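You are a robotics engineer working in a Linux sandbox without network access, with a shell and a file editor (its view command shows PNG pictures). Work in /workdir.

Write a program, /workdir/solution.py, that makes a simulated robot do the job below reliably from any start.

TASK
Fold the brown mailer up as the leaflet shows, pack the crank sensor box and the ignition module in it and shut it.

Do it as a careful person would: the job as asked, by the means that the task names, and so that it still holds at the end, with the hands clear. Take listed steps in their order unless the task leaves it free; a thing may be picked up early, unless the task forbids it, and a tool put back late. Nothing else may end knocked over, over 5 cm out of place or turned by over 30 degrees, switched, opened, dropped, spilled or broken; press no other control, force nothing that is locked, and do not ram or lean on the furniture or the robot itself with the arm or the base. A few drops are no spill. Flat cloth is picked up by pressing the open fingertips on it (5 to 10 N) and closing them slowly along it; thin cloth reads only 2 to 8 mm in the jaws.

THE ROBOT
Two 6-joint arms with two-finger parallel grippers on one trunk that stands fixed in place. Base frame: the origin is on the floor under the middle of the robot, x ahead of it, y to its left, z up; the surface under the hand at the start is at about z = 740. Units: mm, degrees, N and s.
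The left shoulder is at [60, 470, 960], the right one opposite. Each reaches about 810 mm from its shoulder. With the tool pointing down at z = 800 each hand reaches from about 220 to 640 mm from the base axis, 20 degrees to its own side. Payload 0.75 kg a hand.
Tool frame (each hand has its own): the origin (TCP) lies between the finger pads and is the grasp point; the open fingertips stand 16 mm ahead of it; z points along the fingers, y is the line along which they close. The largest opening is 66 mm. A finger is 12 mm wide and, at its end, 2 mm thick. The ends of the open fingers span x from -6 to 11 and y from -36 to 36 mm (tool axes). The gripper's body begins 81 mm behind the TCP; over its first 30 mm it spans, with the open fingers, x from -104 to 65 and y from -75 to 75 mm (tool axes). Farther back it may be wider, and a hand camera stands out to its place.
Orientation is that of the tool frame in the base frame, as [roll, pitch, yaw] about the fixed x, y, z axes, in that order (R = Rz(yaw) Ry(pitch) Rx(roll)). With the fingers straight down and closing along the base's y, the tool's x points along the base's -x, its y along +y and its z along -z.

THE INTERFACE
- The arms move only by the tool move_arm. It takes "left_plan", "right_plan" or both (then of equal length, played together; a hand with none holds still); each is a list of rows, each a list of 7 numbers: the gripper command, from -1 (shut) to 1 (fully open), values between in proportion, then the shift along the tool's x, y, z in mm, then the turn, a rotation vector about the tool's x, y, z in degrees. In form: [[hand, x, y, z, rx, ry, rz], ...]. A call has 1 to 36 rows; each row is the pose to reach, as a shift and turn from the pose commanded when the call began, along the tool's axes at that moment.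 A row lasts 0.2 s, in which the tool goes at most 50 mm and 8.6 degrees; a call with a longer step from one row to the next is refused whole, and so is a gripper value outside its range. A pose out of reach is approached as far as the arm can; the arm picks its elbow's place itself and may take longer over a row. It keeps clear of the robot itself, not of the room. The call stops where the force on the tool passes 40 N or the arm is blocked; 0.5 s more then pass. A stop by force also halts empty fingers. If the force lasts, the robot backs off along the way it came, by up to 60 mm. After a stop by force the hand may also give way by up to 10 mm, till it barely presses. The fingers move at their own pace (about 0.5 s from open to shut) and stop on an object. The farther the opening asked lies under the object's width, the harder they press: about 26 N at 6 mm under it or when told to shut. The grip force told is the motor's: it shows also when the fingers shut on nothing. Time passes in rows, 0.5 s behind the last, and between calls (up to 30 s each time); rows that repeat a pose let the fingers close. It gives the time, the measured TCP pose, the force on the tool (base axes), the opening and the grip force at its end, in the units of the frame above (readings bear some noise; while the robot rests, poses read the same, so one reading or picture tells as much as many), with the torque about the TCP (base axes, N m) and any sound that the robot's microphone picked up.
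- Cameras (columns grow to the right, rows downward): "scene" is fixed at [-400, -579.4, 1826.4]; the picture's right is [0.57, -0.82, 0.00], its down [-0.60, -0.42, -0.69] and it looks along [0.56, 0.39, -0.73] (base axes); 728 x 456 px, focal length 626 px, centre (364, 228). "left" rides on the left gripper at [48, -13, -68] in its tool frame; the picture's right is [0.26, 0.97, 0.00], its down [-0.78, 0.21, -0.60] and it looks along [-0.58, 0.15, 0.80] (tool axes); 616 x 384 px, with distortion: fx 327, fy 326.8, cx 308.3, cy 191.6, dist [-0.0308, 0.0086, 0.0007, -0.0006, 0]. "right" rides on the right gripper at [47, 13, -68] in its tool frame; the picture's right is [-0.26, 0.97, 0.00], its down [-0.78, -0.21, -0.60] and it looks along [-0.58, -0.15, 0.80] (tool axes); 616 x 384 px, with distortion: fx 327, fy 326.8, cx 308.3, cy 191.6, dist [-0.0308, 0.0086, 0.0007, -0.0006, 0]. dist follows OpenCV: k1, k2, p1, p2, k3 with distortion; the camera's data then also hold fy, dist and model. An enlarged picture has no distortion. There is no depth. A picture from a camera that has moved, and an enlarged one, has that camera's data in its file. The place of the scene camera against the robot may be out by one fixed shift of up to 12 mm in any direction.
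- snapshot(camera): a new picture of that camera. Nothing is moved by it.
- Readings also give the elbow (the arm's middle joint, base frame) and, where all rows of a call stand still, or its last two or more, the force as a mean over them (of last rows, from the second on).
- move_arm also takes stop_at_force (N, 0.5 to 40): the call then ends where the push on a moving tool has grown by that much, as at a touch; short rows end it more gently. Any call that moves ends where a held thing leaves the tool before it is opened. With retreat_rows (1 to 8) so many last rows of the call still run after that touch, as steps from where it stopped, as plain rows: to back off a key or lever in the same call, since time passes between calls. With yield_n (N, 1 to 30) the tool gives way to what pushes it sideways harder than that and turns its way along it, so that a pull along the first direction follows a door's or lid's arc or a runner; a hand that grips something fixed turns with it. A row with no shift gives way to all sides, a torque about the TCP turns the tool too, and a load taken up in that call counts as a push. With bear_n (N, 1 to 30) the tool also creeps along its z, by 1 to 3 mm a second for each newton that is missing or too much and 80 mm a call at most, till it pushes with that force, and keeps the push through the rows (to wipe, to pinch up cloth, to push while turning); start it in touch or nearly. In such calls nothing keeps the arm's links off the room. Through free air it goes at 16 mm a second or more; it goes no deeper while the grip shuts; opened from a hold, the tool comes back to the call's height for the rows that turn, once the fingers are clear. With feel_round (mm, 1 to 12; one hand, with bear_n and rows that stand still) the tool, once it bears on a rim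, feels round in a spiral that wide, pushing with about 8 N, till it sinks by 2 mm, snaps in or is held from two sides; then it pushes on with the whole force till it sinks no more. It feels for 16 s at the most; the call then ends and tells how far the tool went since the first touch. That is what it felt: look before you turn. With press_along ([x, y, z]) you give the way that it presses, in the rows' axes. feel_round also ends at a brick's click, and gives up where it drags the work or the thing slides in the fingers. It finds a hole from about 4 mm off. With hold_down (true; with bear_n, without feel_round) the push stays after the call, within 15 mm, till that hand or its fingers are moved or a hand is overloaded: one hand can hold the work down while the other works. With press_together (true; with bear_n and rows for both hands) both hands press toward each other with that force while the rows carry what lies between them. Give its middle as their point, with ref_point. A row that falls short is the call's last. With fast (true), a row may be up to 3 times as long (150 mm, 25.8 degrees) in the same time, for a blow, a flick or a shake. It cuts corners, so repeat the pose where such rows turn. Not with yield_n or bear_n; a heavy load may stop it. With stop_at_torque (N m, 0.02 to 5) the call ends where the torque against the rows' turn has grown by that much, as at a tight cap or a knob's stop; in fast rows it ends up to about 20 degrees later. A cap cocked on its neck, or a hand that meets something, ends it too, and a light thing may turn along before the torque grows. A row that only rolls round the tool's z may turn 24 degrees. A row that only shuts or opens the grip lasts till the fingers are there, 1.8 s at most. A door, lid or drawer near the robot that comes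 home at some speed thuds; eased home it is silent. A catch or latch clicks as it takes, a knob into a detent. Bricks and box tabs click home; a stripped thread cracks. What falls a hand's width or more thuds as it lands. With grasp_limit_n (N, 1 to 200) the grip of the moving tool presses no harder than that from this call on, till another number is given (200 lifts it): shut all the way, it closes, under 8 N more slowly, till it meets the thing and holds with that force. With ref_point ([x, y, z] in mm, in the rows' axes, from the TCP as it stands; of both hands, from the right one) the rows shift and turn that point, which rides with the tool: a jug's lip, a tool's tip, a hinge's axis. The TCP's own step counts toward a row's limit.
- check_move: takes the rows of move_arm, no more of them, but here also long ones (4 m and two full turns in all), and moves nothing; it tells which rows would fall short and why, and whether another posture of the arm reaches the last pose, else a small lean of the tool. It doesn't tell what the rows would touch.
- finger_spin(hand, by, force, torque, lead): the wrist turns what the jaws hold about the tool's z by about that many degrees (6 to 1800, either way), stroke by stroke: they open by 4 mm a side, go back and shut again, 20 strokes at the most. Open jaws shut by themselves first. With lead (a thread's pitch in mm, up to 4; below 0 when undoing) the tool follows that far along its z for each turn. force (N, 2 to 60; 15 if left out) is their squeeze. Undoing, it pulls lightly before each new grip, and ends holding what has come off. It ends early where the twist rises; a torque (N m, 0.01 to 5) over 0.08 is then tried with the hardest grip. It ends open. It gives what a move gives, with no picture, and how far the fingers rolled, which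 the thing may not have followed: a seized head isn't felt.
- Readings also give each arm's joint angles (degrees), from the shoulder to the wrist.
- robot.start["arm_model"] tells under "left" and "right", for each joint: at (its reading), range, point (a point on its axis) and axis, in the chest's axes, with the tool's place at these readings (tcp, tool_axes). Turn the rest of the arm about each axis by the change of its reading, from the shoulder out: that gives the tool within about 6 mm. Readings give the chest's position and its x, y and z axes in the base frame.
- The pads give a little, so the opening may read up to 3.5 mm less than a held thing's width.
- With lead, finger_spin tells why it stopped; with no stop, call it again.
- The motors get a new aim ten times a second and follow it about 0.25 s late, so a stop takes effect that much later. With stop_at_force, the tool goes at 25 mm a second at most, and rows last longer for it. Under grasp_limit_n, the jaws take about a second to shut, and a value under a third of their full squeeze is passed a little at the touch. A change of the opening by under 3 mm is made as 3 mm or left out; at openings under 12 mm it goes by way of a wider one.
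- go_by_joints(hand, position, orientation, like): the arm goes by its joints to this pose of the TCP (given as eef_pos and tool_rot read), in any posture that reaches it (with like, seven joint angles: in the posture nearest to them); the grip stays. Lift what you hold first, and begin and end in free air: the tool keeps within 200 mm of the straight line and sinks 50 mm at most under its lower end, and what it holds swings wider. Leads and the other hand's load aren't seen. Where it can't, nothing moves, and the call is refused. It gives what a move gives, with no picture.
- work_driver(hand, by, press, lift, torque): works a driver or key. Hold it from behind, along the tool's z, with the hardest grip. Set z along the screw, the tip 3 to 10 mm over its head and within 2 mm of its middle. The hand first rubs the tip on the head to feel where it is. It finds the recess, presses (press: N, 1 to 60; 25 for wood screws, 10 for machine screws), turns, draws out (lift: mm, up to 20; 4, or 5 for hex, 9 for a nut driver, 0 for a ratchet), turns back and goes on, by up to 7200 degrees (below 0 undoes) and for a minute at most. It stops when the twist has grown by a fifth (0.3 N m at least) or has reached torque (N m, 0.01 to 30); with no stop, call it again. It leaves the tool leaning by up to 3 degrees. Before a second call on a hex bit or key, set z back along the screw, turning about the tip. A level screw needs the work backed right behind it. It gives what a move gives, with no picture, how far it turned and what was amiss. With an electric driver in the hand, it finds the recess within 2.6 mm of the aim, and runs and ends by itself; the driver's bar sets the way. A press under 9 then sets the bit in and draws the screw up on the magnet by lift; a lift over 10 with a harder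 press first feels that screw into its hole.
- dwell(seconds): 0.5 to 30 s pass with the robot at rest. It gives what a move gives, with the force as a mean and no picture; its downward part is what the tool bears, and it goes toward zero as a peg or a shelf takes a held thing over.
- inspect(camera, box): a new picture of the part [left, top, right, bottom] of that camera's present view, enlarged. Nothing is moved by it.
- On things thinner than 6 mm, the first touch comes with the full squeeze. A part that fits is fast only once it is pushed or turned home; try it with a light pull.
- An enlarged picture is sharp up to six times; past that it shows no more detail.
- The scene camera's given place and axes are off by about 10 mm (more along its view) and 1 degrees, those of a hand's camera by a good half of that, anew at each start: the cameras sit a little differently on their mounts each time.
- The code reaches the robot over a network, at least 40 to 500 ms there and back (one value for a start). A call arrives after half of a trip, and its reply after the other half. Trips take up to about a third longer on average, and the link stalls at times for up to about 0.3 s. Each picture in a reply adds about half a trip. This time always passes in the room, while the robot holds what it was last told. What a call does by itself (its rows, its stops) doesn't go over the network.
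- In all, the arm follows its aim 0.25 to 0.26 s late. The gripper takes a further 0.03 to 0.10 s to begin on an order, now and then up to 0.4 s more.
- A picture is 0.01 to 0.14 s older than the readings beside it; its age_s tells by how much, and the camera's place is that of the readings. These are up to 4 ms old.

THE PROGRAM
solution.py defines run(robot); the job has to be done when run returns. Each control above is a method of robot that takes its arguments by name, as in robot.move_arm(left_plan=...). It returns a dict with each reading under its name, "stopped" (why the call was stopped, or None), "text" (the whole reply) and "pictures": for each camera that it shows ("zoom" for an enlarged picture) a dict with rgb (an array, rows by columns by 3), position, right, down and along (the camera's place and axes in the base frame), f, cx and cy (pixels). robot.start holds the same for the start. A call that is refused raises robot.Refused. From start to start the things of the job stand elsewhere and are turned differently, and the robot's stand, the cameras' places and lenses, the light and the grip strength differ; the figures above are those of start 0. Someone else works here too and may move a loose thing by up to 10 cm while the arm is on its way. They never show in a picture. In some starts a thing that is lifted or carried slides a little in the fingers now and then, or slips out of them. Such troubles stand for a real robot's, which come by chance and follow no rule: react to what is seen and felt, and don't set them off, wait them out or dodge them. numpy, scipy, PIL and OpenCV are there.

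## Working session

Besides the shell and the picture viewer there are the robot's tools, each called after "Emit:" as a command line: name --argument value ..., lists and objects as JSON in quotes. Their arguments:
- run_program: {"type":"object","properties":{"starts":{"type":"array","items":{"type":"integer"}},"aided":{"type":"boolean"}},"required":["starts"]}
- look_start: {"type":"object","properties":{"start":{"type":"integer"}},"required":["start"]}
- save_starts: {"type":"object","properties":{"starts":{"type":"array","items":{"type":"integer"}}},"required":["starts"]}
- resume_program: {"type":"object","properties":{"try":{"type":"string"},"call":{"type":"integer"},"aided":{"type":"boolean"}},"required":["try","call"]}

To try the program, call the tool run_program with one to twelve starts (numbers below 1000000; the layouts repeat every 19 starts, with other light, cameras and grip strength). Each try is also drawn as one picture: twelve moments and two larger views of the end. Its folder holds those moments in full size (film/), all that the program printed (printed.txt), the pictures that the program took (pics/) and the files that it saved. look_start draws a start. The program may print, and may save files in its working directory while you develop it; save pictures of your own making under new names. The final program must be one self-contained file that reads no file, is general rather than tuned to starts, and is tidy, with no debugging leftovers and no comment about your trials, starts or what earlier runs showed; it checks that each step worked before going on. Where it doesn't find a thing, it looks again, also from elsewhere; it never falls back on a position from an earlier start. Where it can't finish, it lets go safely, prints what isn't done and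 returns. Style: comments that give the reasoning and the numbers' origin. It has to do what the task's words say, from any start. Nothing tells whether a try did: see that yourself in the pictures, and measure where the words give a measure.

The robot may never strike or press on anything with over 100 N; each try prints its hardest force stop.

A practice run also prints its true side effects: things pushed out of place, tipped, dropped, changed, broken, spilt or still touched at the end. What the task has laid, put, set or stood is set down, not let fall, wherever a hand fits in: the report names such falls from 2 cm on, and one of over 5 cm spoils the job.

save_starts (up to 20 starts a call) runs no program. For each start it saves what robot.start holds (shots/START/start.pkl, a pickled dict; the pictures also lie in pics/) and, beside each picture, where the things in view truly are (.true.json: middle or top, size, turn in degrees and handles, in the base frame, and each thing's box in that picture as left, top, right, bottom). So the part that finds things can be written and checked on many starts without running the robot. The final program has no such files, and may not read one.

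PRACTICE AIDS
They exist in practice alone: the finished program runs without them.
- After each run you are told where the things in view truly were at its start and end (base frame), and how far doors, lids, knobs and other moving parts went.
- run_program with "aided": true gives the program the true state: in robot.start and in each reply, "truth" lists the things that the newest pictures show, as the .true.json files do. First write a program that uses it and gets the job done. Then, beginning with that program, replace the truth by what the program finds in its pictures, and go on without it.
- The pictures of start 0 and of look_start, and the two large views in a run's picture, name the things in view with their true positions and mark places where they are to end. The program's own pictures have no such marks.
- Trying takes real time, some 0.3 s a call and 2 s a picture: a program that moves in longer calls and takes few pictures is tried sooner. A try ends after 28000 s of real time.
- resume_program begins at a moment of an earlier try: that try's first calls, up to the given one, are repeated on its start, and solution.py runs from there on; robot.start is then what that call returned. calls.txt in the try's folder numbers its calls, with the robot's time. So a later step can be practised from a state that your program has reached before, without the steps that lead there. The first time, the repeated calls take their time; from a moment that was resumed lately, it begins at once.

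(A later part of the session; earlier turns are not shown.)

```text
truly, at the start (base frame, mm): brown mailer middle [314.0, 37.0, 741.0], turned -104.0 degrees; crank sensor box middle [549.0, -250.0, 749.0], turned 88.0 degrees; brown mailer inside top [318.0, 36.0, 743.0], turned -104.0 degrees; ignition module middle [293.0, 405.0, 748.0], turned -1.0 degrees; brown mailer left inner wall middle [363.0, 225.0, 741.0], turned to 0.0 degrees (shut 90.0, open 0.0); brown mailer right back ear middle [367.0, -94.0, 741.0], turned to 0.0 degrees (shut 90.0, open 0.0); brown mailer right lid wing middle [452.0, -107.0, 741.0], turned to 0.0 degrees (shut 90.0, open 0.0); brown mailer left wall top middle [354.0, 192.0, 741.0], turned to 0.0 degrees (shut 90.0, open 0.0); brown mailer left outer wall middle [345.0, 158.0, 741.0], turned to -0.0 degrees (shut 90.0, open 0.0); brown mailer left back ear middle [424.0, 127.0, 741.0], turned to 0.0 degrees (shut 90.0, open 0.0); brown mailer right outer wall middle [283.0, -84.0, 741.0], turned to -0.0 degrees (shut 90.0, open 0.0); brown mailer right inner wall middle [266.0, -151.0, 741.0], turned to 0.0 degrees (shut 90.0, open 0.0); brown mailer back wall middle [397.0, 16.0, 741.0], turned to -0.0 degrees (shut 90.0, open 0.0); brown mailer lid middle [478.0, -5.0, 741.0], turned to -0.0 degrees (shut 90.0, open 0.0); brown mailer left front ear middle [261.0, 168.0, 741.0], turned to -0.0 degrees (shut 90.0, open 0.0); brown mailer left lid wing middle [505.0, 97.0, 741.0], turned to 0.0 degrees (shut 90.0, open 0.0)
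truly, at the end (base frame, mm): brown mailer middle [417.0, 4.0, 741.0], turned -91.0 degrees; crank sensor box middle [420.0, -30.0, 752.0], turned 1.0 degrees; brown mailer inside top [421.0, 4.0, 743.0], turned -91.0 degrees; ignition module middle [420.0, 33.0, 751.0], turned -1.0 degrees; brown mailer right wall top middle [416.0, -86.0, 805.0], turned to 88.8 degrees (shut 90.0, open 0.0); brown mailer left wall top middle [418.0, 94.0, 805.0], turned to 90.3 degrees (shut 90.0, open 0.0); brown mailer right outer wall middle [416.0, -90.0, 773.0], turned to 89.6 degrees (shut 90.0, open 0.0); brown mailer left outer wall middle [418.0, 97.0, 773.0], turned to 89.6 degrees (shut 90.0, open 0.0); brown mailer right inner wall middle [416.0, -82.0, 774.0], turned to 90.6 degrees (shut 90.0, open 0.0); brown mailer right lid wing middle [418.0, -78.0, 779.0], turned to 90.5 degrees (shut 90.0, open 0.0); brown mailer left inner wall middle [418.0, 90.0, 774.0], turned to 89.0 degrees (shut 90.0, open 0.0); brown mailer left lid wing middle [420.0, 86.0, 779.0], turned to 89.9 degrees (shut 90.0, open 0.0); brown mailer lid middle [418.0, 4.0, 802.0], turned to 91.5 degrees (shut 90.0, open 0.0); brown mailer tuck flap middle [366.0, 5.0, 772.0], turned to 88.1 degrees (shut 90.0, open 0.0); brown mailer front wall middle [363.0, 5.0, 773.0], turned to 89.3 degrees (shut 90.0, open 0.0); brown mailer back wall middle [471.0, 3.0, 773.0], turned to 91.0 degrees (shut 90.0, open 0.0)
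truly, parts that move: brown mailer left inner wall turns from 90 (shut) to 0 (open) degrees: 0 at the start, 0 to 107.6 on the way, 89 at the end; brown mailer right back ear turns from 90 (shut) to 0 (open) degrees: 0 at the start, -28.3 to 158.2 on the way, 89.5 at the end; brown mailer right lid wing turns from 90 (shut) to 0 (open) degrees: 0 at the start, -19.6 to 155 on the way, 90.5 at the end; brown mailer left wall top turns from 90 (shut) to 0 (open) degrees: 0 at the start, -0.3 to 98.9 on the way, 90.3 at the end; brown mailer left outer wall turns from 90 (shut) to 0 (open) degrees: -0 at the start, -1.1 to 90.4 on the way, 89.6 at the end; brown mailer left back ear turns from 90 (shut) to 0 (open) degrees: 0 at the start, -28.3 to 154.8 on the way, 89.5 at the end; brown mailer right outer wall turns from 90 (shut) to 0 (open) degrees: -0 at the start, -0 to 90.5 on the way, 89.6 at the end; brown mailer right inner wall turns from 90 (shut) to 0 (open) degrees: 0 at the start, 0 to 112 on the way, 90.6 at the end
The mailer is folded, packed and shut.

start 309: the program ran to its end; ended at 1197 s after 655 calls; force stops 1, the hardest at 44 N; side effects: none; picture: runs/078_start309/film.png
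truly, at the start (base frame, mm): brown mailer middle [270.0, 51.0, 741.0], turned -87.0 degrees; crank sensor box middle [347.0, -348.0, 749.0], turned 85.0 degrees; brown mailer inside top [274.0, 52.0, 743.0], turned -87.0 degrees; ignition module middle [398.0, 285.0, 748.0], turned -151.0 degrees; brown mailer left back ear middle [347.0, 170.0, 741.0], turned to 0.0 degrees (shut 90.0, open 0.0); brown mailer left outer wall middle [262.0, 176.0, 741.0], turned to -0.0 degrees (shut 90.0, open 0.0); brown mailer back wall middle [355.0, 56.0, 741.0], turned to -0.0 degrees (shut 90.0, open 0.0); brown mailer right inner wall middle [281.0, -142.0, 741.0], turned to 0.0 degrees (shut 90.0, open 0.0); brown mailer left wall top middle [260.0, 211.0, 741.0], turned to 0.0 degrees (shut 90.0, open 0.0); brown mailer right back ear middle [360.0, -57.0, 741.0], turned to 0.0 degrees (shut 90.0, open 0.0); brown mailer left lid wing middle [433.0, 166.0, 741.0], turned to 0.0 degrees (shut 90.0, open 0.0); brown mailer right wall top middle [279.0, -108.0, 741.0], turned to 0.0 degrees (shut 90.0, open 0.0); brown mailer left inner wall middle [258.0, 245.0, 741.0], turned to 0.0 degrees (shut 90.0, open 0.0); brown mailer right lid wing middle [445.0, -44.0, 741.0], turned to 0.0 degrees (shut 90.0, open 0.0); brown mailer right outer wall middle [277.0, -73.0, 741.0], turned to -0.0 degrees (shut 90.0, open 0.0); brown mailer lid middle [439.0, 61.0, 741.0], turned to -0.0 degrees (shut 90.0, open 0.0)
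truly, at the end (base frame, mm): brown mailer middle [418.0, 1.0, 741.0], turned -93.0 degrees; crank sensor box middle [418.0, -28.0, 752.0], turned -2.0 degrees; brown mailer inside top [422.0, 1.0, 743.0], turned -93.0 degrees; ignition module middle [425.0, 33.0, 751.0], turned 178.0 degrees; brown mailer right wall top middle [414.0, -89.0, 805.0], turned to 89.3 degrees (shut 90.0, open 0.0); brown mailer left wall top middle [423.0, 91.0, 805.0], turned to 88.0 degrees (shut 90.0, open 0.0); brown mailer right outer wall middle [414.0, -92.0, 773.0], turned to 89.6 degrees (shut 90.0, open 0.0); brown mailer left outer wall middle [423.0, 95.0, 773.0], turned to 89.6 degrees (shut 90.0, open 0.0); brown mailer right inner wall middle [414.0, -85.0, 774.0], turned to 90.1 degrees (shut 90.0, open 0.0); brown mailer right lid wing middle [416.0, -80.0, 779.0], turned to 91.4 degrees (shut 90.0, open 0.0); brown mailer left inner wall middle [422.0, 88.0, 774.0], turned to 91.3 degrees (shut 90.0, open 0.0); brown mailer left lid wing middle [423.0, 83.0, 779.0], turned to 90.1 degrees (shut 90.0, open 0.0); brown mailer lid middle [419.0, 1.0, 802.0], turned to 91.5 degrees (shut 90.0, open 0.0); brown mailer tuck flap middle [367.0, 4.0, 772.0], turned to 88.1 degrees (shut 90.0, open 0.0); brown mailer front wall middle [364.0, 4.0, 773.0], turned to 89.3 degrees (shut 90.0, open 0.0); brown mailer back wall middle [472.0, -1.0, 773.0], turned to 91.0 degrees (shut 90.0, open 0.0)
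truly, parts that move: brown mailer left back ear turns from 90 (shut) to 0 (open) degrees: 0 at the start, -40.6 to 159.8 on the way, 89.5 at the end; brown mailer left outer wall turns from 90 (shut) to 0 (open) degrees: -0 at the start, -0.4 to 90.4 on the way, 89.6 at the end; brown mailer back wall turns from 90 (shut) to 0 (open) degrees: -0 at the start, -0 to 151.1 on the way, 91 at the end; brown mailer right inner wall turns from 90 (shut) to 0 (open) degrees: 0 at the start, 0 to 110.7 on the way, 90.1 at the end; brown mailer left wall top turns from 90 (shut) to 0 (open) degrees: 0 at the start, -0.1 to 99.1 on the way, 88 at the end; brown mailer right back ear turns from 90 (shut) to 0 (open) degrees: 0 at the start, -40.6 to 156.5 on the way, 89.5 at the end; brown mailer left lid wing turns from 90 (shut) to 0 (open) degrees: 0 at the start, 0 to 153.8 on the way, 90.1 at the end; brown mailer right wall top turns from 90 (shut) to 0 (open) degrees: 0 at the start, -0.2 to 98.3 on the way, 89.3 at the end
The mailer is folded, packed and shut.
```

```bash
cd /workdir && md5sum solution.py dev/sol_078_final.py && wc solution.py && ls runs | tail -15 && ls runs/078_start309 && cat runs/078_start309/printed.txt
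```

```text
fb8cb9f9d3f3a976d46ba38a7c1086c1  solution.py
fb8cb9f9d3f3a976d46ba38a7c1086c1  dev/sol_078_final.py
 1939 11748 90596 solution.py
077_start207
077_start208
077_start209
077_start210
077_start218
078_start300
078_start301
078_start302
078_start303
078_start304
078_start305
078_start306
078_start307
078_start308
078_start309
calls.txt
film
film.png
pics
printed.txt
solution.py
The mailer is folded, packed and shut.
```

```bash
cd /workdir && grep -n -i -E "stop|force" runs/078_start309/calls.txt | head -40; wc -l runs/078_start309/calls.txt; head -5 runs/078_start309/calls.txt
```

```text
655 runs/078_start309/calls.txt
1 1.7 s go_by_joints
2 3.4 s go_by_joints
3 5.0 s go_by_joints
4 5.2 s snapshot
5 7.0 s go_by_joints
```

View /workdir/runs/078_start309/film.png

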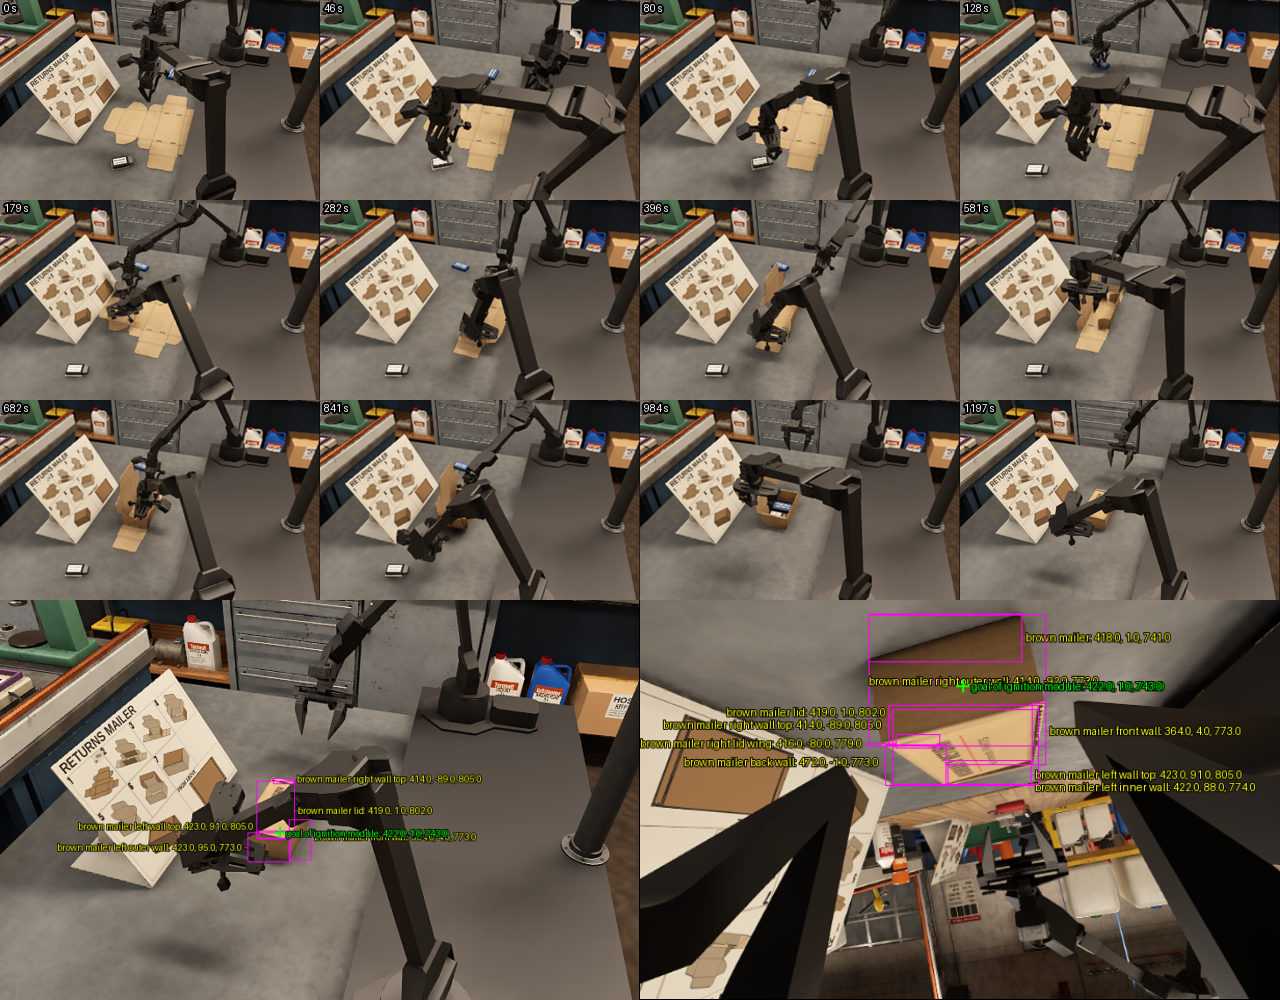

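```bash
cd /workdir && sed -n 1,700p solution.py
```

```text
"""Fold a roll-end mailer, pack the crank sensor box and the ignition module, and shut it.

The leaflet's order is kept: front and back wall, ears, side walls (rolled in till their tabs click),
then packing, tuck flap and wings, and the lid. One hand holds the card down while the other folds.
A crease springs back by about two fifths, so whatever has to stand by itself is bent well past its
place. The arms are first calibrated against the flat blank; after that the hand cameras measure the
mailer's place and its fold angles between the steps, and a step that fell short is done again.

Units are mm, degrees, N and s. Most poses are given in the mailer's frame: origin on the table under
the middle of its floor, x toward the lid, y to the left, z up. "side" is +1 for left, -1 for right.
"""
import re
from functools import partial
from typing import NamedTuple

import cv2
import numpy as np
from scipy.ndimage import map_coordinates
from scipy.optimize import least_squares
from scipy.spatial.transform import Rotation

TABLE = 740.0  # height of the table top, from the robot's description
SIDES = (1, -1)
TRIES = 3  # for each step


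class Failed(Exception):
    """A step could not be done."""


class Blocked(Failed):
    """A hand met something or could not reach; the step may be tried again."""


class Refused(Blocked):
    """The robot refused a call, and nothing has moved."""


# ---------------------------------------------------------------------------------------- geometry

def vec(*values):
    return np.array(values, float)


X, Y, UP, ZERO = vec(1, 0, 0), vec(0, 1, 0), vec(0, 0, 1), vec(0, 0, 0)
norm = np.linalg.norm
ramp = np.interp


def sin_cos(angle):
    return np.sin(np.radians(angle)), np.cos(np.radians(angle))


def atan(y, x):
    return np.degrees(np.arctan2(y, x))


def wrap(angle, period=360):
    return (angle + period / 2) % period - period / 2


def rx(angle):
    s, c = sin_cos(angle)
    return np.array([[1, 0, 0], [0, c, -s], [0, s, c]])


def ry(angle):
    s, c = sin_cos(angle)
    return np.array([[c, 0, s], [0, 1, 0], [-s, 0, c]])


def rz(angle):
    s, c = sin_cos(angle)
    return np.array([[c, -s, 0], [s, c, 0], [0, 0, 1]])


def from_rotvec(turn):
    return cv2.Rodrigues(np.radians(turn))[0]


def to_rotvec(rot):
    return Rotation.from_matrix(rot).as_rotvec(degrees=True)


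def about(centre, rot, point):
    return centre + rot @ (point - centre)


def aim(heading, pitch, spin=0):
    """Tool axes with the fingers heading that way, `pitch` below level. Without spin the jaws close
    sideways and the camera hangs underneath."""
    return rz(heading) @ ry(pitch + 90) @ rz(spin)


class Pose(NamedTuple):
    """The point between the fingertips, the tool's axes, the jaws' gap and the force that the hand is
    to exert. None keeps the present value."""
    tip: np.ndarray = None
    rot: np.ndarray = None
    gap: float = None
    push: np.ndarray = None

    def moved(self, shift):
        return self._replace(tip=self.tip + shift)

    def pushing(self, force):
        return self._replace(push=force)

    def finger(self, toward):
        """The tip of the finger that lies on the `toward` side."""
        jaw = self.rot[:, 1]
        return self.tip + jaw * np.sign(jaw @ toward) * (self.gap / 2 + 0.3)


def finger_at(point, rot, gap, toward, push=None):
    """The pose that puts the tip of the finger on the `toward` side at `point`."""
    return Pose(point - Pose(ZERO, rot, gap).finger(toward), rot, gap, push)


def blend(a, b, share):
    return Pose(a.tip + share * (b.tip - a.tip), a.rot @ from_rotvec(share * to_rotvec(a.rot.T @ b.rot)),
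                a.gap + share * (b.gap - a.gap), a.push + share * (b.push - a.push))


def steps_between(a, b, step, turn):
    return max(1, int(np.ceil(max(norm(b.tip - a.tip) / step, norm(to_rotvec(a.rot.T @ b.rot)) / turn))))


# -------------------------------------------------------------------------------------- kinematics
# Links and joint ranges are those of robot.start["arm_model"]; its fixed third joint is left out.

LOWEST = vec(-175, -104, 2, -175, -105, -175)
HIGHEST = vec(175, 70, 178, 175, 126, 175)
UPPER_ARM, FOREARM, HAND = vec(60, 0, 300), 300.0, 199.7
FLANGE = ry(90)
TIP = vec(3.3, 0, 16)  # middle of the fingertips' end edges, in the tool frame
OPEN = 66.0


def shoulder(side):
    return vec(60, 470 * side, 960)


def chain(side, q):
    """TCP, tool axes, and each joint's place and axis."""
    yawed = rz(-side * q[0])
    upper = yawed @ ry(q[1])
    fore = upper @ ry(q[2] - 90)
    rolled = fore @ rx(-side * q[3])
    bent = rolled @ ry(q[4])
    base = shoulder(side)
    elbow = base + upper @ UPPER_ARM
    wrist = elbow + FOREARM * fore[:, 0]
    places = np.array([base, base, elbow, wrist, wrist, wrist])
    axes = np.array([-side * UP, yawed[:, 1], yawed[:, 1], -side * fore[:, 0], rolled[:, 1], -side * bent[:, 0]])
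    return wrist + HAND * bent[:, 0], bent @ rx(-side * q[5]) @ FLANGE, places, axes


def solve_joints(side, tcp, rot, near=None):
    """The postures that give a tool pose: the usual one and that with the wrist flipped, or only the one
    nearer to `near`."""
    wrist = tcp - HAND * rot[:, 2] - shoulder(side)
    span, upper = norm(wrist), norm(UPPER_ARM)
    if span > upper + FOREARM - 0.5:
        return []
    crank = atan(UPPER_ARM[0], UPPER_ARM[2])
    at_shoulder = np.degrees(np.arccos((upper ** 2 + span ** 2 - FOREARM ** 2) / (2 * upper * span)))
    at_elbow = np.degrees(np.arccos((upper ** 2 + FOREARM ** 2 - span ** 2) / (2 * upper * FOREARM)))
    yaw = atan(wrist[1], wrist[0])
    lean, bend = atan(norm(wrist[:2]), wrist[2]) - at_shoulder - crank, 180 - at_elbow + crank
    m = (rz(yaw) @ ry(lean + bend - 90)).T @ rot @ FLANGE.T
    roll, pitch, spin = atan(m[1, 0], -m[2, 0]), atan(norm(m[1:, 0]), m[0, 0]), atan(m[0, 1], m[0, 2])
    postures = [vec(-side * yaw, lean, bend, -side * wrap(roll + flip), sign * pitch, -side * wrap(spin + flip))
                for flip, sign in ((0, 1), (180, -1))]
    return postures if near is None else [min(postures, key=lambda q: np.abs(q - near).sum())]


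def joint_torques(side, q, push):
    """N m at each joint from the arm's own weight, and from a force exerted at the fingertips."""
    tcp, rot, places, axes = chain(side, q)

    def moments(point, force):
        return (np.cross(point - places, force) * axes).sum(1) / 1000

    links = ((0.8, (places[1] + places[2]) / 2 + 30 * UP, 2), (0.7, (places[2] + places[3]) / 2, 3),
             (0.85, places[3] + rot @ vec(-10, 0, 85), 6))  # kg, centre, number of joints that carry it
    weight = sum(moments(centre, -9.81 * kg * UP) * (np.arange(6) < carried) for kg, centre, carried in links)
    return weight, moments(tcp + rot @ TIP, push)


# ------------------------------------------------------------------------------------------ motion
# The servos act as springs with friction, so each command is led by what the joint will give way.
# The figures are fitted to the difference between commanded and read joint angles.

SAG = vec(0, 0.16, 0.16, 1.0, 0.5, 0)  # degrees per N m of the arm's weight
SOFTNESS = vec(0.5, 0.2, 0.22, 1.25, 0.6, 2.0)  # degrees per N m of a push
FRICTION = vec(0.26, 0.6, 0.4, 0.1, 0.1, 0.35)  # degrees by which a moving joint trails
SPARE_RANGE = vec(0, 0, 0, 25, 0, 10)  # degrees that the rolling joints keep in hand where a move begins
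MAX_ROWS, ROW_STEP, ROW_TURN = 36, 49, 8.5  # just inside move_arm's limits


class Arm:
    """One arm. Its methods take and give poses in the mailer's frame; `goal` is in the base frame."""

    def __init__(self, rig, side):
        self.rig, self.side = rig, side
        self.name = "left" if side > 0 else "right"
        self.errors = np.zeros(12)  # joint offsets, then shift and turn of the camera on its mount
        self.cast = np.ones(3)  # the colour in which its camera shows grey
        tcp, rot = self.read_tool()
        position, axes = camera_pose(rig.reply["pictures"][self.name])
        self.mount = rot.T @ (position - tcp), rot.T @ axes
        self.goal = Pose(gap=self.gap)
        self.trail = []  # the way that the hand came since its last jump
        self.hold = None  # the function by which it is holding the card down
        self.take_over(1.0)

    @property
    def other(self):
        return self.rig.arms[-self.side]

    @property
    def gap(self):
        return self.rig.reply[self.name + "_gripper_width"]

    @property
    def aimed(self):
        return self.rig.mailer.to_local(self.goal)

    @property
    def actual(self):
        return self.rig.mailer.to_local(self.true_pose(self.read_joints()))

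    def read_tool(self):
        reply = self.rig.reply
        return (vec(*reply[self.name + "_eef_pos"]),
                Rotation.from_euler("xyz", reply[self.name + "_tool_rot"], degrees=True).as_matrix())

    def read_joints(self, tool=None):
        """The tool's pose is read more finely than the joints, so these are solved from it."""
        rough = np.delete(vec(*self.rig.reply[self.name + "_joint angles"]), 2)
        return (solve_joints(self.side, *(tool or self.read_tool()), rough) or [rough])[0]

    def true_pose(self, q):
        tcp, rot = chain(self.side, q + self.errors[:6])[:2]
        return Pose(tcp + rot @ TIP, rot, self.gap, ZERO)

    def joints_for(self, pose, near=None):
        """What the motors must read for a pose in the base frame; None if the arm cannot take it."""
        spare = SPARE_RANGE if near is None else 0
        for q in solve_joints(self.side, pose.tip - pose.rot @ TIP, pose.rot, near):
            if np.all((LOWEST + spare < q) & (q < HIGHEST - spare)):
                return q - self.errors[:6]
        return None

    def reaches(self, pose):
        return self.joints_for(self.rig.mailer.to_base(pose)) is not None

    def take_over(self, sagged):
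        """Carry on from where the arm is; `sagged` is the share of its sag that it has gone through."""
        self.q = self.read_joints()
        self.goal = self.true_pose(self.q)._replace(gap=self.goal.gap)
        self.lead, self.trim, self.windup = np.zeros(6), np.zeros(6), np.zeros(6)
        weight = joint_torques(self.side, self.q, ZERO)[0]
        self.command = Pose(*chain(self.side, self.q - sagged * SAG * weight)[:2], self.goal.gap, ZERO)

    def command_for(self, pose):
        """Advance the servo model to this pose, and give the TCP command that brings the hand there."""
        q = self.joints_for(pose, self.q)
        weight, load = joint_torques(self.side, q, pose.push)
        travel, windup = q - self.q, SOFTNESS * load
        # Friction opposes the motion, or the growing push in a joint that stands still.
        urge = travel + (windup - self.windup) * np.exp(-np.abs(travel) / 0.1)
        self.lead = np.clip(self.lead + 4 * urge, -FRICTION, FRICTION)
        self.q, self.windup, self.goal = q, windup, pose
        return Pose(*chain(self.side, q - SAG * weight + self.lead + windup + self.trim)[:2], pose.gap, ZERO)

    def jump(self, pose):
        """Go through free air by the joints; the jaws stay as they are."""
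        q = self.joints_for(self.rig.mailer.to_base(pose))
        if q is None:
            raise Blocked(f"the {self.name} hand cannot reach")
        try:
            self.turn_joints(q)
        except Refused:  # the swing is too wide for one call
            for between in np.linspace(self.q, q, 4)[1:]:
                self.turn_joints(between)

    def turn_joints(self, q):
        tcp, rot = chain(self.side, q - SAG * joint_torques(self.side, q, ZERO)[0])[:2]
        self.rig.call("go_by_joints", hand=self.name, position=tcp.tolist(), like=np.insert(q, 2, 0).tolist(),
                      orientation=Rotation.from_matrix(rot).as_euler("xyz", degrees=True).tolist())
        if self.rig.reply["stopped"]:
            self.rig.recover([self])
            self.trail = []
            raise Blocked(f"the {self.name} hand was stopped on its way")
        self.goal = self.true_pose(q)._replace(gap=self.goal.gap)
        self.q = self.read_joints(chain(self.side, q)[:2])  # in the posture that the arm has really taken
        self.command, self.trail = Pose(tcp, rot, self.goal.gap, ZERO), [self.goal]
        self.lead = np.clip(self.q - self.read_joints(), -FRICTION, FRICTION)
        self.trim, self.windup = np.zeros(6), np.zeros(6)

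    def go(self, *poses, **how):
        self.rig.go({self: poses}, **how)

    def shift(self, by, **how):
        self.go(Pose(self.aimed.tip + by), **how)

    def grip(self, gap, hold=2, **how):
        """The jaws run ahead of the arm, so where that matters they get a call of their own."""
        self.go(Pose(gap=gap), hold=hold, **how)

    def settle(self, tolerance=1.0):
        """In free air: take out what the servo model missed."""
        for _ in range(3):
            if norm(self.actual.tip - self.aimed.tip) < tolerance:
                return
            miss = self.q - self.read_joints()
            off = np.abs(miss) > vec(0.05, 0.05, 0.07, 0.15, 0.15, 0.5)  # each about 0.5 mm at the tips
            already_led = np.sign(miss) * self.lead > 0.9 * FRICTION
            self.trim = np.clip(self.trim + 0.8 * miss * off * already_led, -1, 1)
            self.lead = np.where(off, np.sign(miss) * FRICTION, self.lead)
            self.go(Pose(), hold=1)

    def retrace(self):
        """Back out the way that the hand came, which is known to be free."""
        way = [self.rig.mailer.to_local(pose.pushing(ZERO)) for pose in self.trail[::-1]]
        if way:
            self.go(*way)
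            self.trail = self.trail[:1]

    def look(self):
        picture = self.rig.call("snapshot", camera=self.name)["pictures"][self.name]
        return View(self, picture)


class Rig:
    """Both arms, the latest readings and what is known of the mailer."""

    def __init__(self, robot):
        self.robot, self.reply = robot, robot.start
        self.mailer = Mailer()
        self.arms = {side: Arm(self, side) for side in SIDES}
        self.left, self.right = self.arms[1], self.arms[-1]
        self.clicks = 0
        self.room = None  # how far ahead the table is known to be free: the leaflet stands beyond the flat blank

    def call(self, control, **arguments):
        try:
            reply = getattr(self.robot, control)(**arguments)
        except self.robot.Refused as refusal:
            raise Refused(f"{control} was refused: {refusal}") from None
        if "left_eef_pos" in reply:
            self.reply = reply
        self.clicks += str(reply.get("heard", "")).count("click")
        return reply

    def wait(self, seconds):
        self.call("dwell", seconds=seconds)

    def go(self, plans, step=25, turn=6, hold=0, **options):
        """Move one hand or both through lists of poses, by at most `step` and `turn` a row."""
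        paths = {arm: [arm.goal] for arm in plans}
        corners = {arm: [] for arm in plans}
        for poses in zip(*plans.values()):
< truncated lines 366-393 >
...m in arms):
                    break
            plans = {}
            for arm in arms:
                tcp, rot = arm.command[:2]
                plans[arm.name + "_plan"] = [
                    [float(np.clip(2 * row.gap / OPEN - 1, -1, 1)), *(rot.T @ (row.tip - tcp)).tolist(),
                     *to_rotvec(rot.T @ row.rot).tolist()] for row in rows[arm]]
            stopped = self.call("move_arm", **plans, **options)["stopped"]
            row = re.search(r"row (\d+)", stopped or "")
            done = int(np.searchsorted(ends, int(row.group(1)))) if row else len(ends)
            for index, arm in enumerate(arms):
                arm.command = rows[arm][-1]
                arm.trail += [poses[index] for poses in ahead[:done]]
                if re.search(rf"{arm.name} hand out of reach[^(]*\b{len(rows[arm])} \(", self.reply["text"]):
                    arm.take_over(1.0)  # the last row fell short, so the next call counts from where it ended
            ahead = ahead[done:]
            if stopped:
                self.recover(arms)
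                # Card that springs out from between the jaws counts as a lost load, but does no harm.
                if "held thing" not in stopped:
                    raise Blocked(stopped)

    def recover(self, moving):
        """A stop cancels both hands' commands, so a hand that was holding the card must press again."""
        pushes = {arm: arm.goal.push for arm in self.arms.values()}
        for arm, push in pushes.items():
            arm.take_over(0.0 if push.any() else 0.5)
        for arm, push in pushes.items():
            if arm not in moving and push.any():
                self.follow({arm: [arm.goal.pushing(push / 2), arm.goal.pushing(push)]}, {})


# ------------------------------------------------------------------------------------- the mailer
# Its cut was measured in calibrated pictures of the flat blank. Corners are (x, y) while it lies flat.

CARD = 3.0  # thickness
PRESSED_CARD = 2.5  # the height read where a fingertip pad presses on it with 12 N
FRONT_HINGE, BACK_HINGE = vec(-54, 0, 1.5), vec(54, 0, 1.5)
EAR_HINGE_Y, WING_HINGE_Y, SIDE_HINGE_Y = 89.8, 82.0, 93.3
RIM = 64.5  # height of the creases along the top of the walls
LID_HINGE, LID_LENGTH = vec(54, 0, RIM), 104.6


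class Panel(NamedTuple):
    parent: object
    hinge: np.ndarray  # a point on its crease
    out: np.ndarray  # from the crease toward its free edge
    corners: np.ndarray


def cut_panels():
    def mirrored(half):
        return half + [(x, -y) for x, y in half[::-1]]

    def panel(parent, hinge, out, corners, scale=(1, 1)):
        return Panel(parent, hinge, out, np.array(corners, float) * scale)

    panels = {
        "floor": panel(None, ZERO, X, mirrored([(-54, 93.3), (54, 93.3)])),
        "front": panel("floor", -54 * X, -X, mirrored([(-54, 89.8), (-117, 89.8), (-117, 10), (-110, 7), (-107, 1)])),
        "back": panel("floor", 54 * X, X, mirrored([(54, 89.8), (117, 89.8)])),
        "lid": panel("back", 117 * X, X, mirrored([(117, 82), (221.6, 82)])),
        "tuck": panel("lid", 221.6 * X, X, mirrored([(221.6, 77.5), (259, 77.5), (268, 75), (275, 68), (277.6, 59)]))}
    ear = [(57, 89.8), (115.3, 89.8), (114, 115), (100, 139), (61, 139), (57, 135)]
    wing = [(120, 82), (214, 82), (197, 135.5), (165, 135.5), (147, 123), (132, 109), (124, 97)]
    outer = [(-55.4, 93.3), (55.4, 93.3), (55.4, 156.3), (-55.4, 156.3)]
    top = [(-51.5, 156.3), (51.5, 156.3), (51.5, 162.9), (-51.5, 162.9)]
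    inner = [(51.5, 162.9), (48.7, 223.3), (39, 223.3), (36.5, 226.5), (20, 226.5), (17.5, 223.3)]
    inner += [(-x, y) for x, y in inner[::-1]]
    for side in SIDES:
        out = side * Y
        panels["front ear", side] = panel("front", EAR_HINGE_Y * out, out, ear, (-1, side))
        panels["back ear", side] = panel("back", EAR_HINGE_Y * out, out, ear, (1, side))
        panels["wing", side] = panel("lid", WING_HINGE_Y * out, out, wing, (1, side))
        panels["outer", side] = panel("floor", SIDE_HINGE_Y * out, out, outer, (1, side))
        panels["top", side] = panel(("outer", side), 156.3 * out, out, top, (1, side))
        panels["inner", side] = panel(("top", side), 162.9 * out, out, inner, (1, side))
    return panels


PANELS = cut_panels()


def map_panels():
    cells = np.full((600, 600), -1, np.int8)
    for index, panel in enumerate(PANELS.values()):
        cv2.fillPoly(cells, [np.int32(np.round(panel.corners[:, ::-1] + 300))], index)
    return cells


PANEL_MAP = map_panels()


def panel_at(points):
    """The number of the panel at each point of the flat blank; -1 beside it."""
    cells = np.int32(np.clip(points + 300.5, 0, 599))
    return PANEL_MAP[cells[..., 0], cells[..., 1]]


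class Edges(NamedTuple):
    """Samples along all panels' edges in the flat blank."""
    points: np.ndarray
    normals: np.ndarray  # outward
    panels: np.ndarray
    creases: np.ndarray  # the panel whose crease a sample lies on; -1 on a cut


def sample_edges(spacing=4.0):
    names, samples = list(PANELS), []
    for index, (name, panel) in enumerate(PANELS.items()):
        turning = np.sign(cv2.contourArea(panel.corners.astype(np.float32), True))
        for a, b in zip(panel.corners, np.roll(panel.corners, -1, 0)):
            length = norm(b - a)
            along = vec(*(b - a), 0) / length
            normal, count = turning * np.cross(along, UP), int((length - 4) / spacing)
            for i in range(count):  # corners are rounded: keep 2 mm off them
                point = vec(*a, 0) + along * (2 + (i + 0.5) / count * (length - 4))
                beyond = int(panel_at(point + 3 * normal))
                joined = beyond >= 0 and (names[beyond] == panel.parent or PANELS[names[beyond]].parent == name)
                samples.append((point, normal, index, max(index, beyond) if joined else -1))
    return Edges(*map(np.array, zip(*samples)))


EDGES = sample_edges()
ON_OUTLINE = panel_at(EDGES.points + 4 * EDGES.normals) < 0
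OUTLINE = EDGES.points[ON_OUTLINE] + CARD * UP, EDGES.normals[ON_OUTLINE]


class Mailer:
    """Where the mailer stands, and how far each panel is folded."""

    def __init__(self):
        self.place = vec(0, 0, 0)  # x, y and yaw in the base frame
        self.angles = dict.fromkeys(PANELS, 0.0)
        self.locked = set()  # panels that can no longer turn

    def lock(self, angles):
        self.angles.update(angles)
        self.locked.update(angles)

    @property
    def origin(self):
        return vec(*self.place[:2], TABLE)

    @property
    def axes(self):
        return rz(self.place[2])

    def state(self, changed=()):
        """The place and all angles in one vector, with some angles changed."""
        return vec(*self.place, *{**self.angles, **dict(changed)}.values())

    def distance(self, place):
        """How far the corners of its floor are from where they would be at another place, at most."""
        return norm(self.place[:2] - place[:2]) + 108 * abs(np.radians(self.place[2] - place[2]))

    def outline(self):
        """Points round the blank as it lies flat, in the base frame."""
        return self.origin + OUTLINE[0] @ self.axes.T

    def to_base(self, pose):
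        tip, rot, gap, push = pose
        axes = self.axes
        return Pose(None if tip is None else self.origin + axes @ tip, None if rot is None else axes @ rot, gap,
                    None if push is None else axes @ push)

    def to_local(self, pose):
        back = self.axes.T
        return Pose(back @ (pose.tip - self.origin), back @ pose.rot, pose.gap,
                    None if pose.push is None else back @ pose.push)


# ------------------------------------------------------------------------------------------ vision

def camera_pose(picture):
    axes = np.column_stack([picture["right"], picture["down"], picture["along"]])
    return vec(*picture["position"]), Rotation.from_matrix(axes).as_matrix()


TAN = 0.15  # red over blue, relative to the brightness: 0 on the table, about 0.3 on card, in shade too
DARK = 50  # the arms are darker than this

FINGER = ((16, (-1.6, 8.3), (0, 1.6)), (-52, (-27, 30), (6, 31)))  # sections: z, and x and y from the jaw's face


class View:
    """A picture from a hand camera, with the joint angles at which it was taken."""

    def __init__(self, arm, picture):
        self.arm, self.lens, self.gap = arm, picture, arm.gap
        position, axes = camera_pose(picture)
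        rot = axes @ arm.mount[1].T
        self.q = arm.read_joints((position - rot @ arm.mount[0], rot))
        self.rgb = cv2.GaussianBlur(picture["rgb"] / arm.cast, (0, 0), 0.7)
        self.light = self.rgb.mean(2)
        self.tan = (self.rgb[..., 0] - self.rgb[..., 2]) / (self.light + 20)
        self.tan += ramp(self.light, (210, 240), (0, 0.16))  # overexposed card loses that much of its colour
        self.shade = np.log(self.light + 10)
        self.fingers = self.cover_fingers()
        arms = self.fingers | (self.light < DARK) & (self.tan < 0.35)
        self.card = np.where(arms, 0.0, np.sign(self.tan - TAN))  # 1 on card, -1 off it, 0 where that is hidden

    def cover_fingers(self):
        """Where the hand's own fingers are in the picture, with a margin."""
        tcp, rot = chain(self.arm.side, self.q + self.arm.errors[:6])[:2]
        cover = np.zeros(self.light.shape, np.uint8)
        for jaw in SIDES:
            corners = [(x, jaw * (self.gap / 2 + y), z) for z, xs, ys in FINGER for x in xs for y in ys]
            pixels = self.project(self.camera(), tcp + vec(*corners) @ rot.T)
            cv2.fillConvexPoly(cover, cv2.convexHull(np.int32(pixels)), 1)
        return cv2.dilate(cover, np.ones((13, 13))) > 0

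    def camera(self, errors=None):
        """The camera's place and axes in the base frame, with the arm's errors taken out."""
        errors = self.arm.errors if errors is None else errors
        tcp, rot = chain(self.arm.side, self.q + errors[:6])[:2]
        return tcp + rot @ (self.arm.mount[0] + errors[6:9]), rot @ from_rotvec(errors[9:]) @ self.arm.mount[1]

    def project(self, camera, points):
        local = (points - camera[0]) @ camera[1]
        depth = np.maximum(local[..., 2], 5)
        x, y = local[..., 0] / depth, local[..., 1] / depth
        k1, k2, p1, p2, _ = self.lens["dist"]
        r2 = np.minimum(x * x + y * y, 3)
        scale = 1 + k1 * r2 + k2 * r2 * r2
        x, y = (x * scale + 2 * p1 * x * y + p2 * (r2 + 2 * x * x), y * scale + p1 * (r2 + 2 * y * y) + 2 * p2 * x * y)
        return np.stack([self.lens["cx"] + self.lens["f"] * x, self.lens["cy"] + self.lens["fy"] * y], -1)

    def shows(self, pixels):
        return np.all((pixels > 1) & (pixels < vec(*self.light.shape[::-1]) - 1), -1)

    def free(self, pixels):
        return self.shows(pixels) & (sample(np.float32(self.fingers), pixels) == 0)

    def edge_normals(self, camera, points, along, outward):
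        """Pixels of edge points, and unit vectors across the edges that point outward in the picture."""
        pixels = self.project(camera, points)
        tangent = self.project(camera, points + along) - pixels
        across = tangent[:, ::-1] * vec(1, -1) / (norm(tangent, axis=1)[:, None] + 1e-9)
        return pixels, across * np.sign(((self.project(camera, points + outward) - pixels) * across).sum(1))[:, None]

    def from_above(self, centre, half, cell, height):
        """The pixel of each cell in a level square grid round `centre`; rows run along x."""
        offsets = np.arange(-half, half + cell / 2, cell)
        x, y = np.meshgrid(centre[0] + offsets, centre[1] + offsets, indexing="ij")
        return self.project(self.camera(), np.stack([x, y, np.full_like(x, TABLE + height)], -1))


def sample(image, pixels):
    """The image's values between its pixels; 0 outside it."""
    return map_coordinates(image, [pixels[..., 1] - 0.5, pixels[..., 0] - 0.5], order=1)


def balance_white(arm):
    """The cameras' colour casts differ by as much as card does from the table, so take the table as grey."""
    view = arm.look()
    pixels = view.from_above(arm.rig.mailer.origin, 280, 8, 0)
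    x, y = np.int32(pixels[view.shows(pixels) & (sample(view.light, pixels) > DARK + 10)]).T
    bluest = view.tan[y, x] < np.percentile(view.tan[y, x], 40)  # the blank covers about half of this area
    grey = view.rgb[y, x][bluest].mean(0)
    arm.cast = arm.cast * grey / grey.mean()


def best_match(evidence, stencil, cell, yaws, area=None):
    """Shift from the grid's middle, yaw and score of the best fit of a stencil turned about its middle. With
    the `area` that the stencil covers, the score is relative to the strength of the evidence there."""
    def slid(image, over, yaw):
        middle = (over.shape[0] - 1) / 2
        turned = cv2.warpAffine(over, cv2.getRotationMatrix2D((middle, middle), float(yaw), 1), over.shape)
        return cv2.matchTemplate(np.float32(image), turned, cv2.TM_CCORR)

    best = (-np.inf,)
    for yaw in yaws:
        scores = slid(evidence, stencil, yaw)
        if area is not None:
            scores /= np.sqrt(slid(evidence ** 2 + 0.08 ** 2, area, yaw))  # the table's own mottle is that strong
        peak = np.unravel_index(scores.argmax(), scores.shape)
        best = max(best, (float(scores[peak]), *((vec(*peak) - (vec(*scores.shape) - 1) / 2) * cell), yaw))
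    return vec(*best[1:]), best[0]


def spot_blank(view, centre, reach, yaws):
    """Rough place of the flat blank and the share of it that is seen: card inside its outline, none round it."""
    cell, radius = 4.0, 312.0
    inside = np.zeros((int(2 * radius / cell) + 1,) * 2, np.uint8)
    for panel in PANELS.values():
        cv2.fillPoly(inside, [np.int32(np.round((panel.corners[:, ::-1] + radius) / cell))], 1)
    stencil = np.float32(2.0 * inside - cv2.dilate(inside, np.ones((15, 15))))
    pixels = view.from_above(centre, radius + reach, cell, CARD)
    found, score = best_match(sample(view.card, pixels), stencil, cell, yaws)
    return found + vec(*centre[:2], 0), score / np.abs(stencil).sum()


def fit_blank(view, place):
    """The camera's pose relative to the flat blank from the blank's outline, and the weights of its six
    numbers; None if too little of the outline is seen."""
    points, normals = OUTLINE
    position, axes = view.camera()
    back = rz(-place[2])
    first = camera = back @ (position - vec(*place[:2], TABLE)), back @ axes
    for reach in (25, 15, 8, 5, 3, 3):  # pixels searched across the edge
        pixels, across = view.edge_normals(camera, points, np.cross(normals, UP), normals)
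        steps = np.arange(-reach - 3, reach + 3.1, 0.5)
        line = pixels[:, None] + steps[None, :, None] * across[:, None]
        tan, light, shown = sample(view.tan, line), sample(view.light, line), view.shows(line)
        card_ends = (shown[:, :-12] & shown[:, 12:] & (tan[:, :-12] > TAN) & (tan[:, 12:] < tan[:, :-12] - 0.08)
                     & (light[:, :-12] > 90) & (light[:, 12:] > 45))
```

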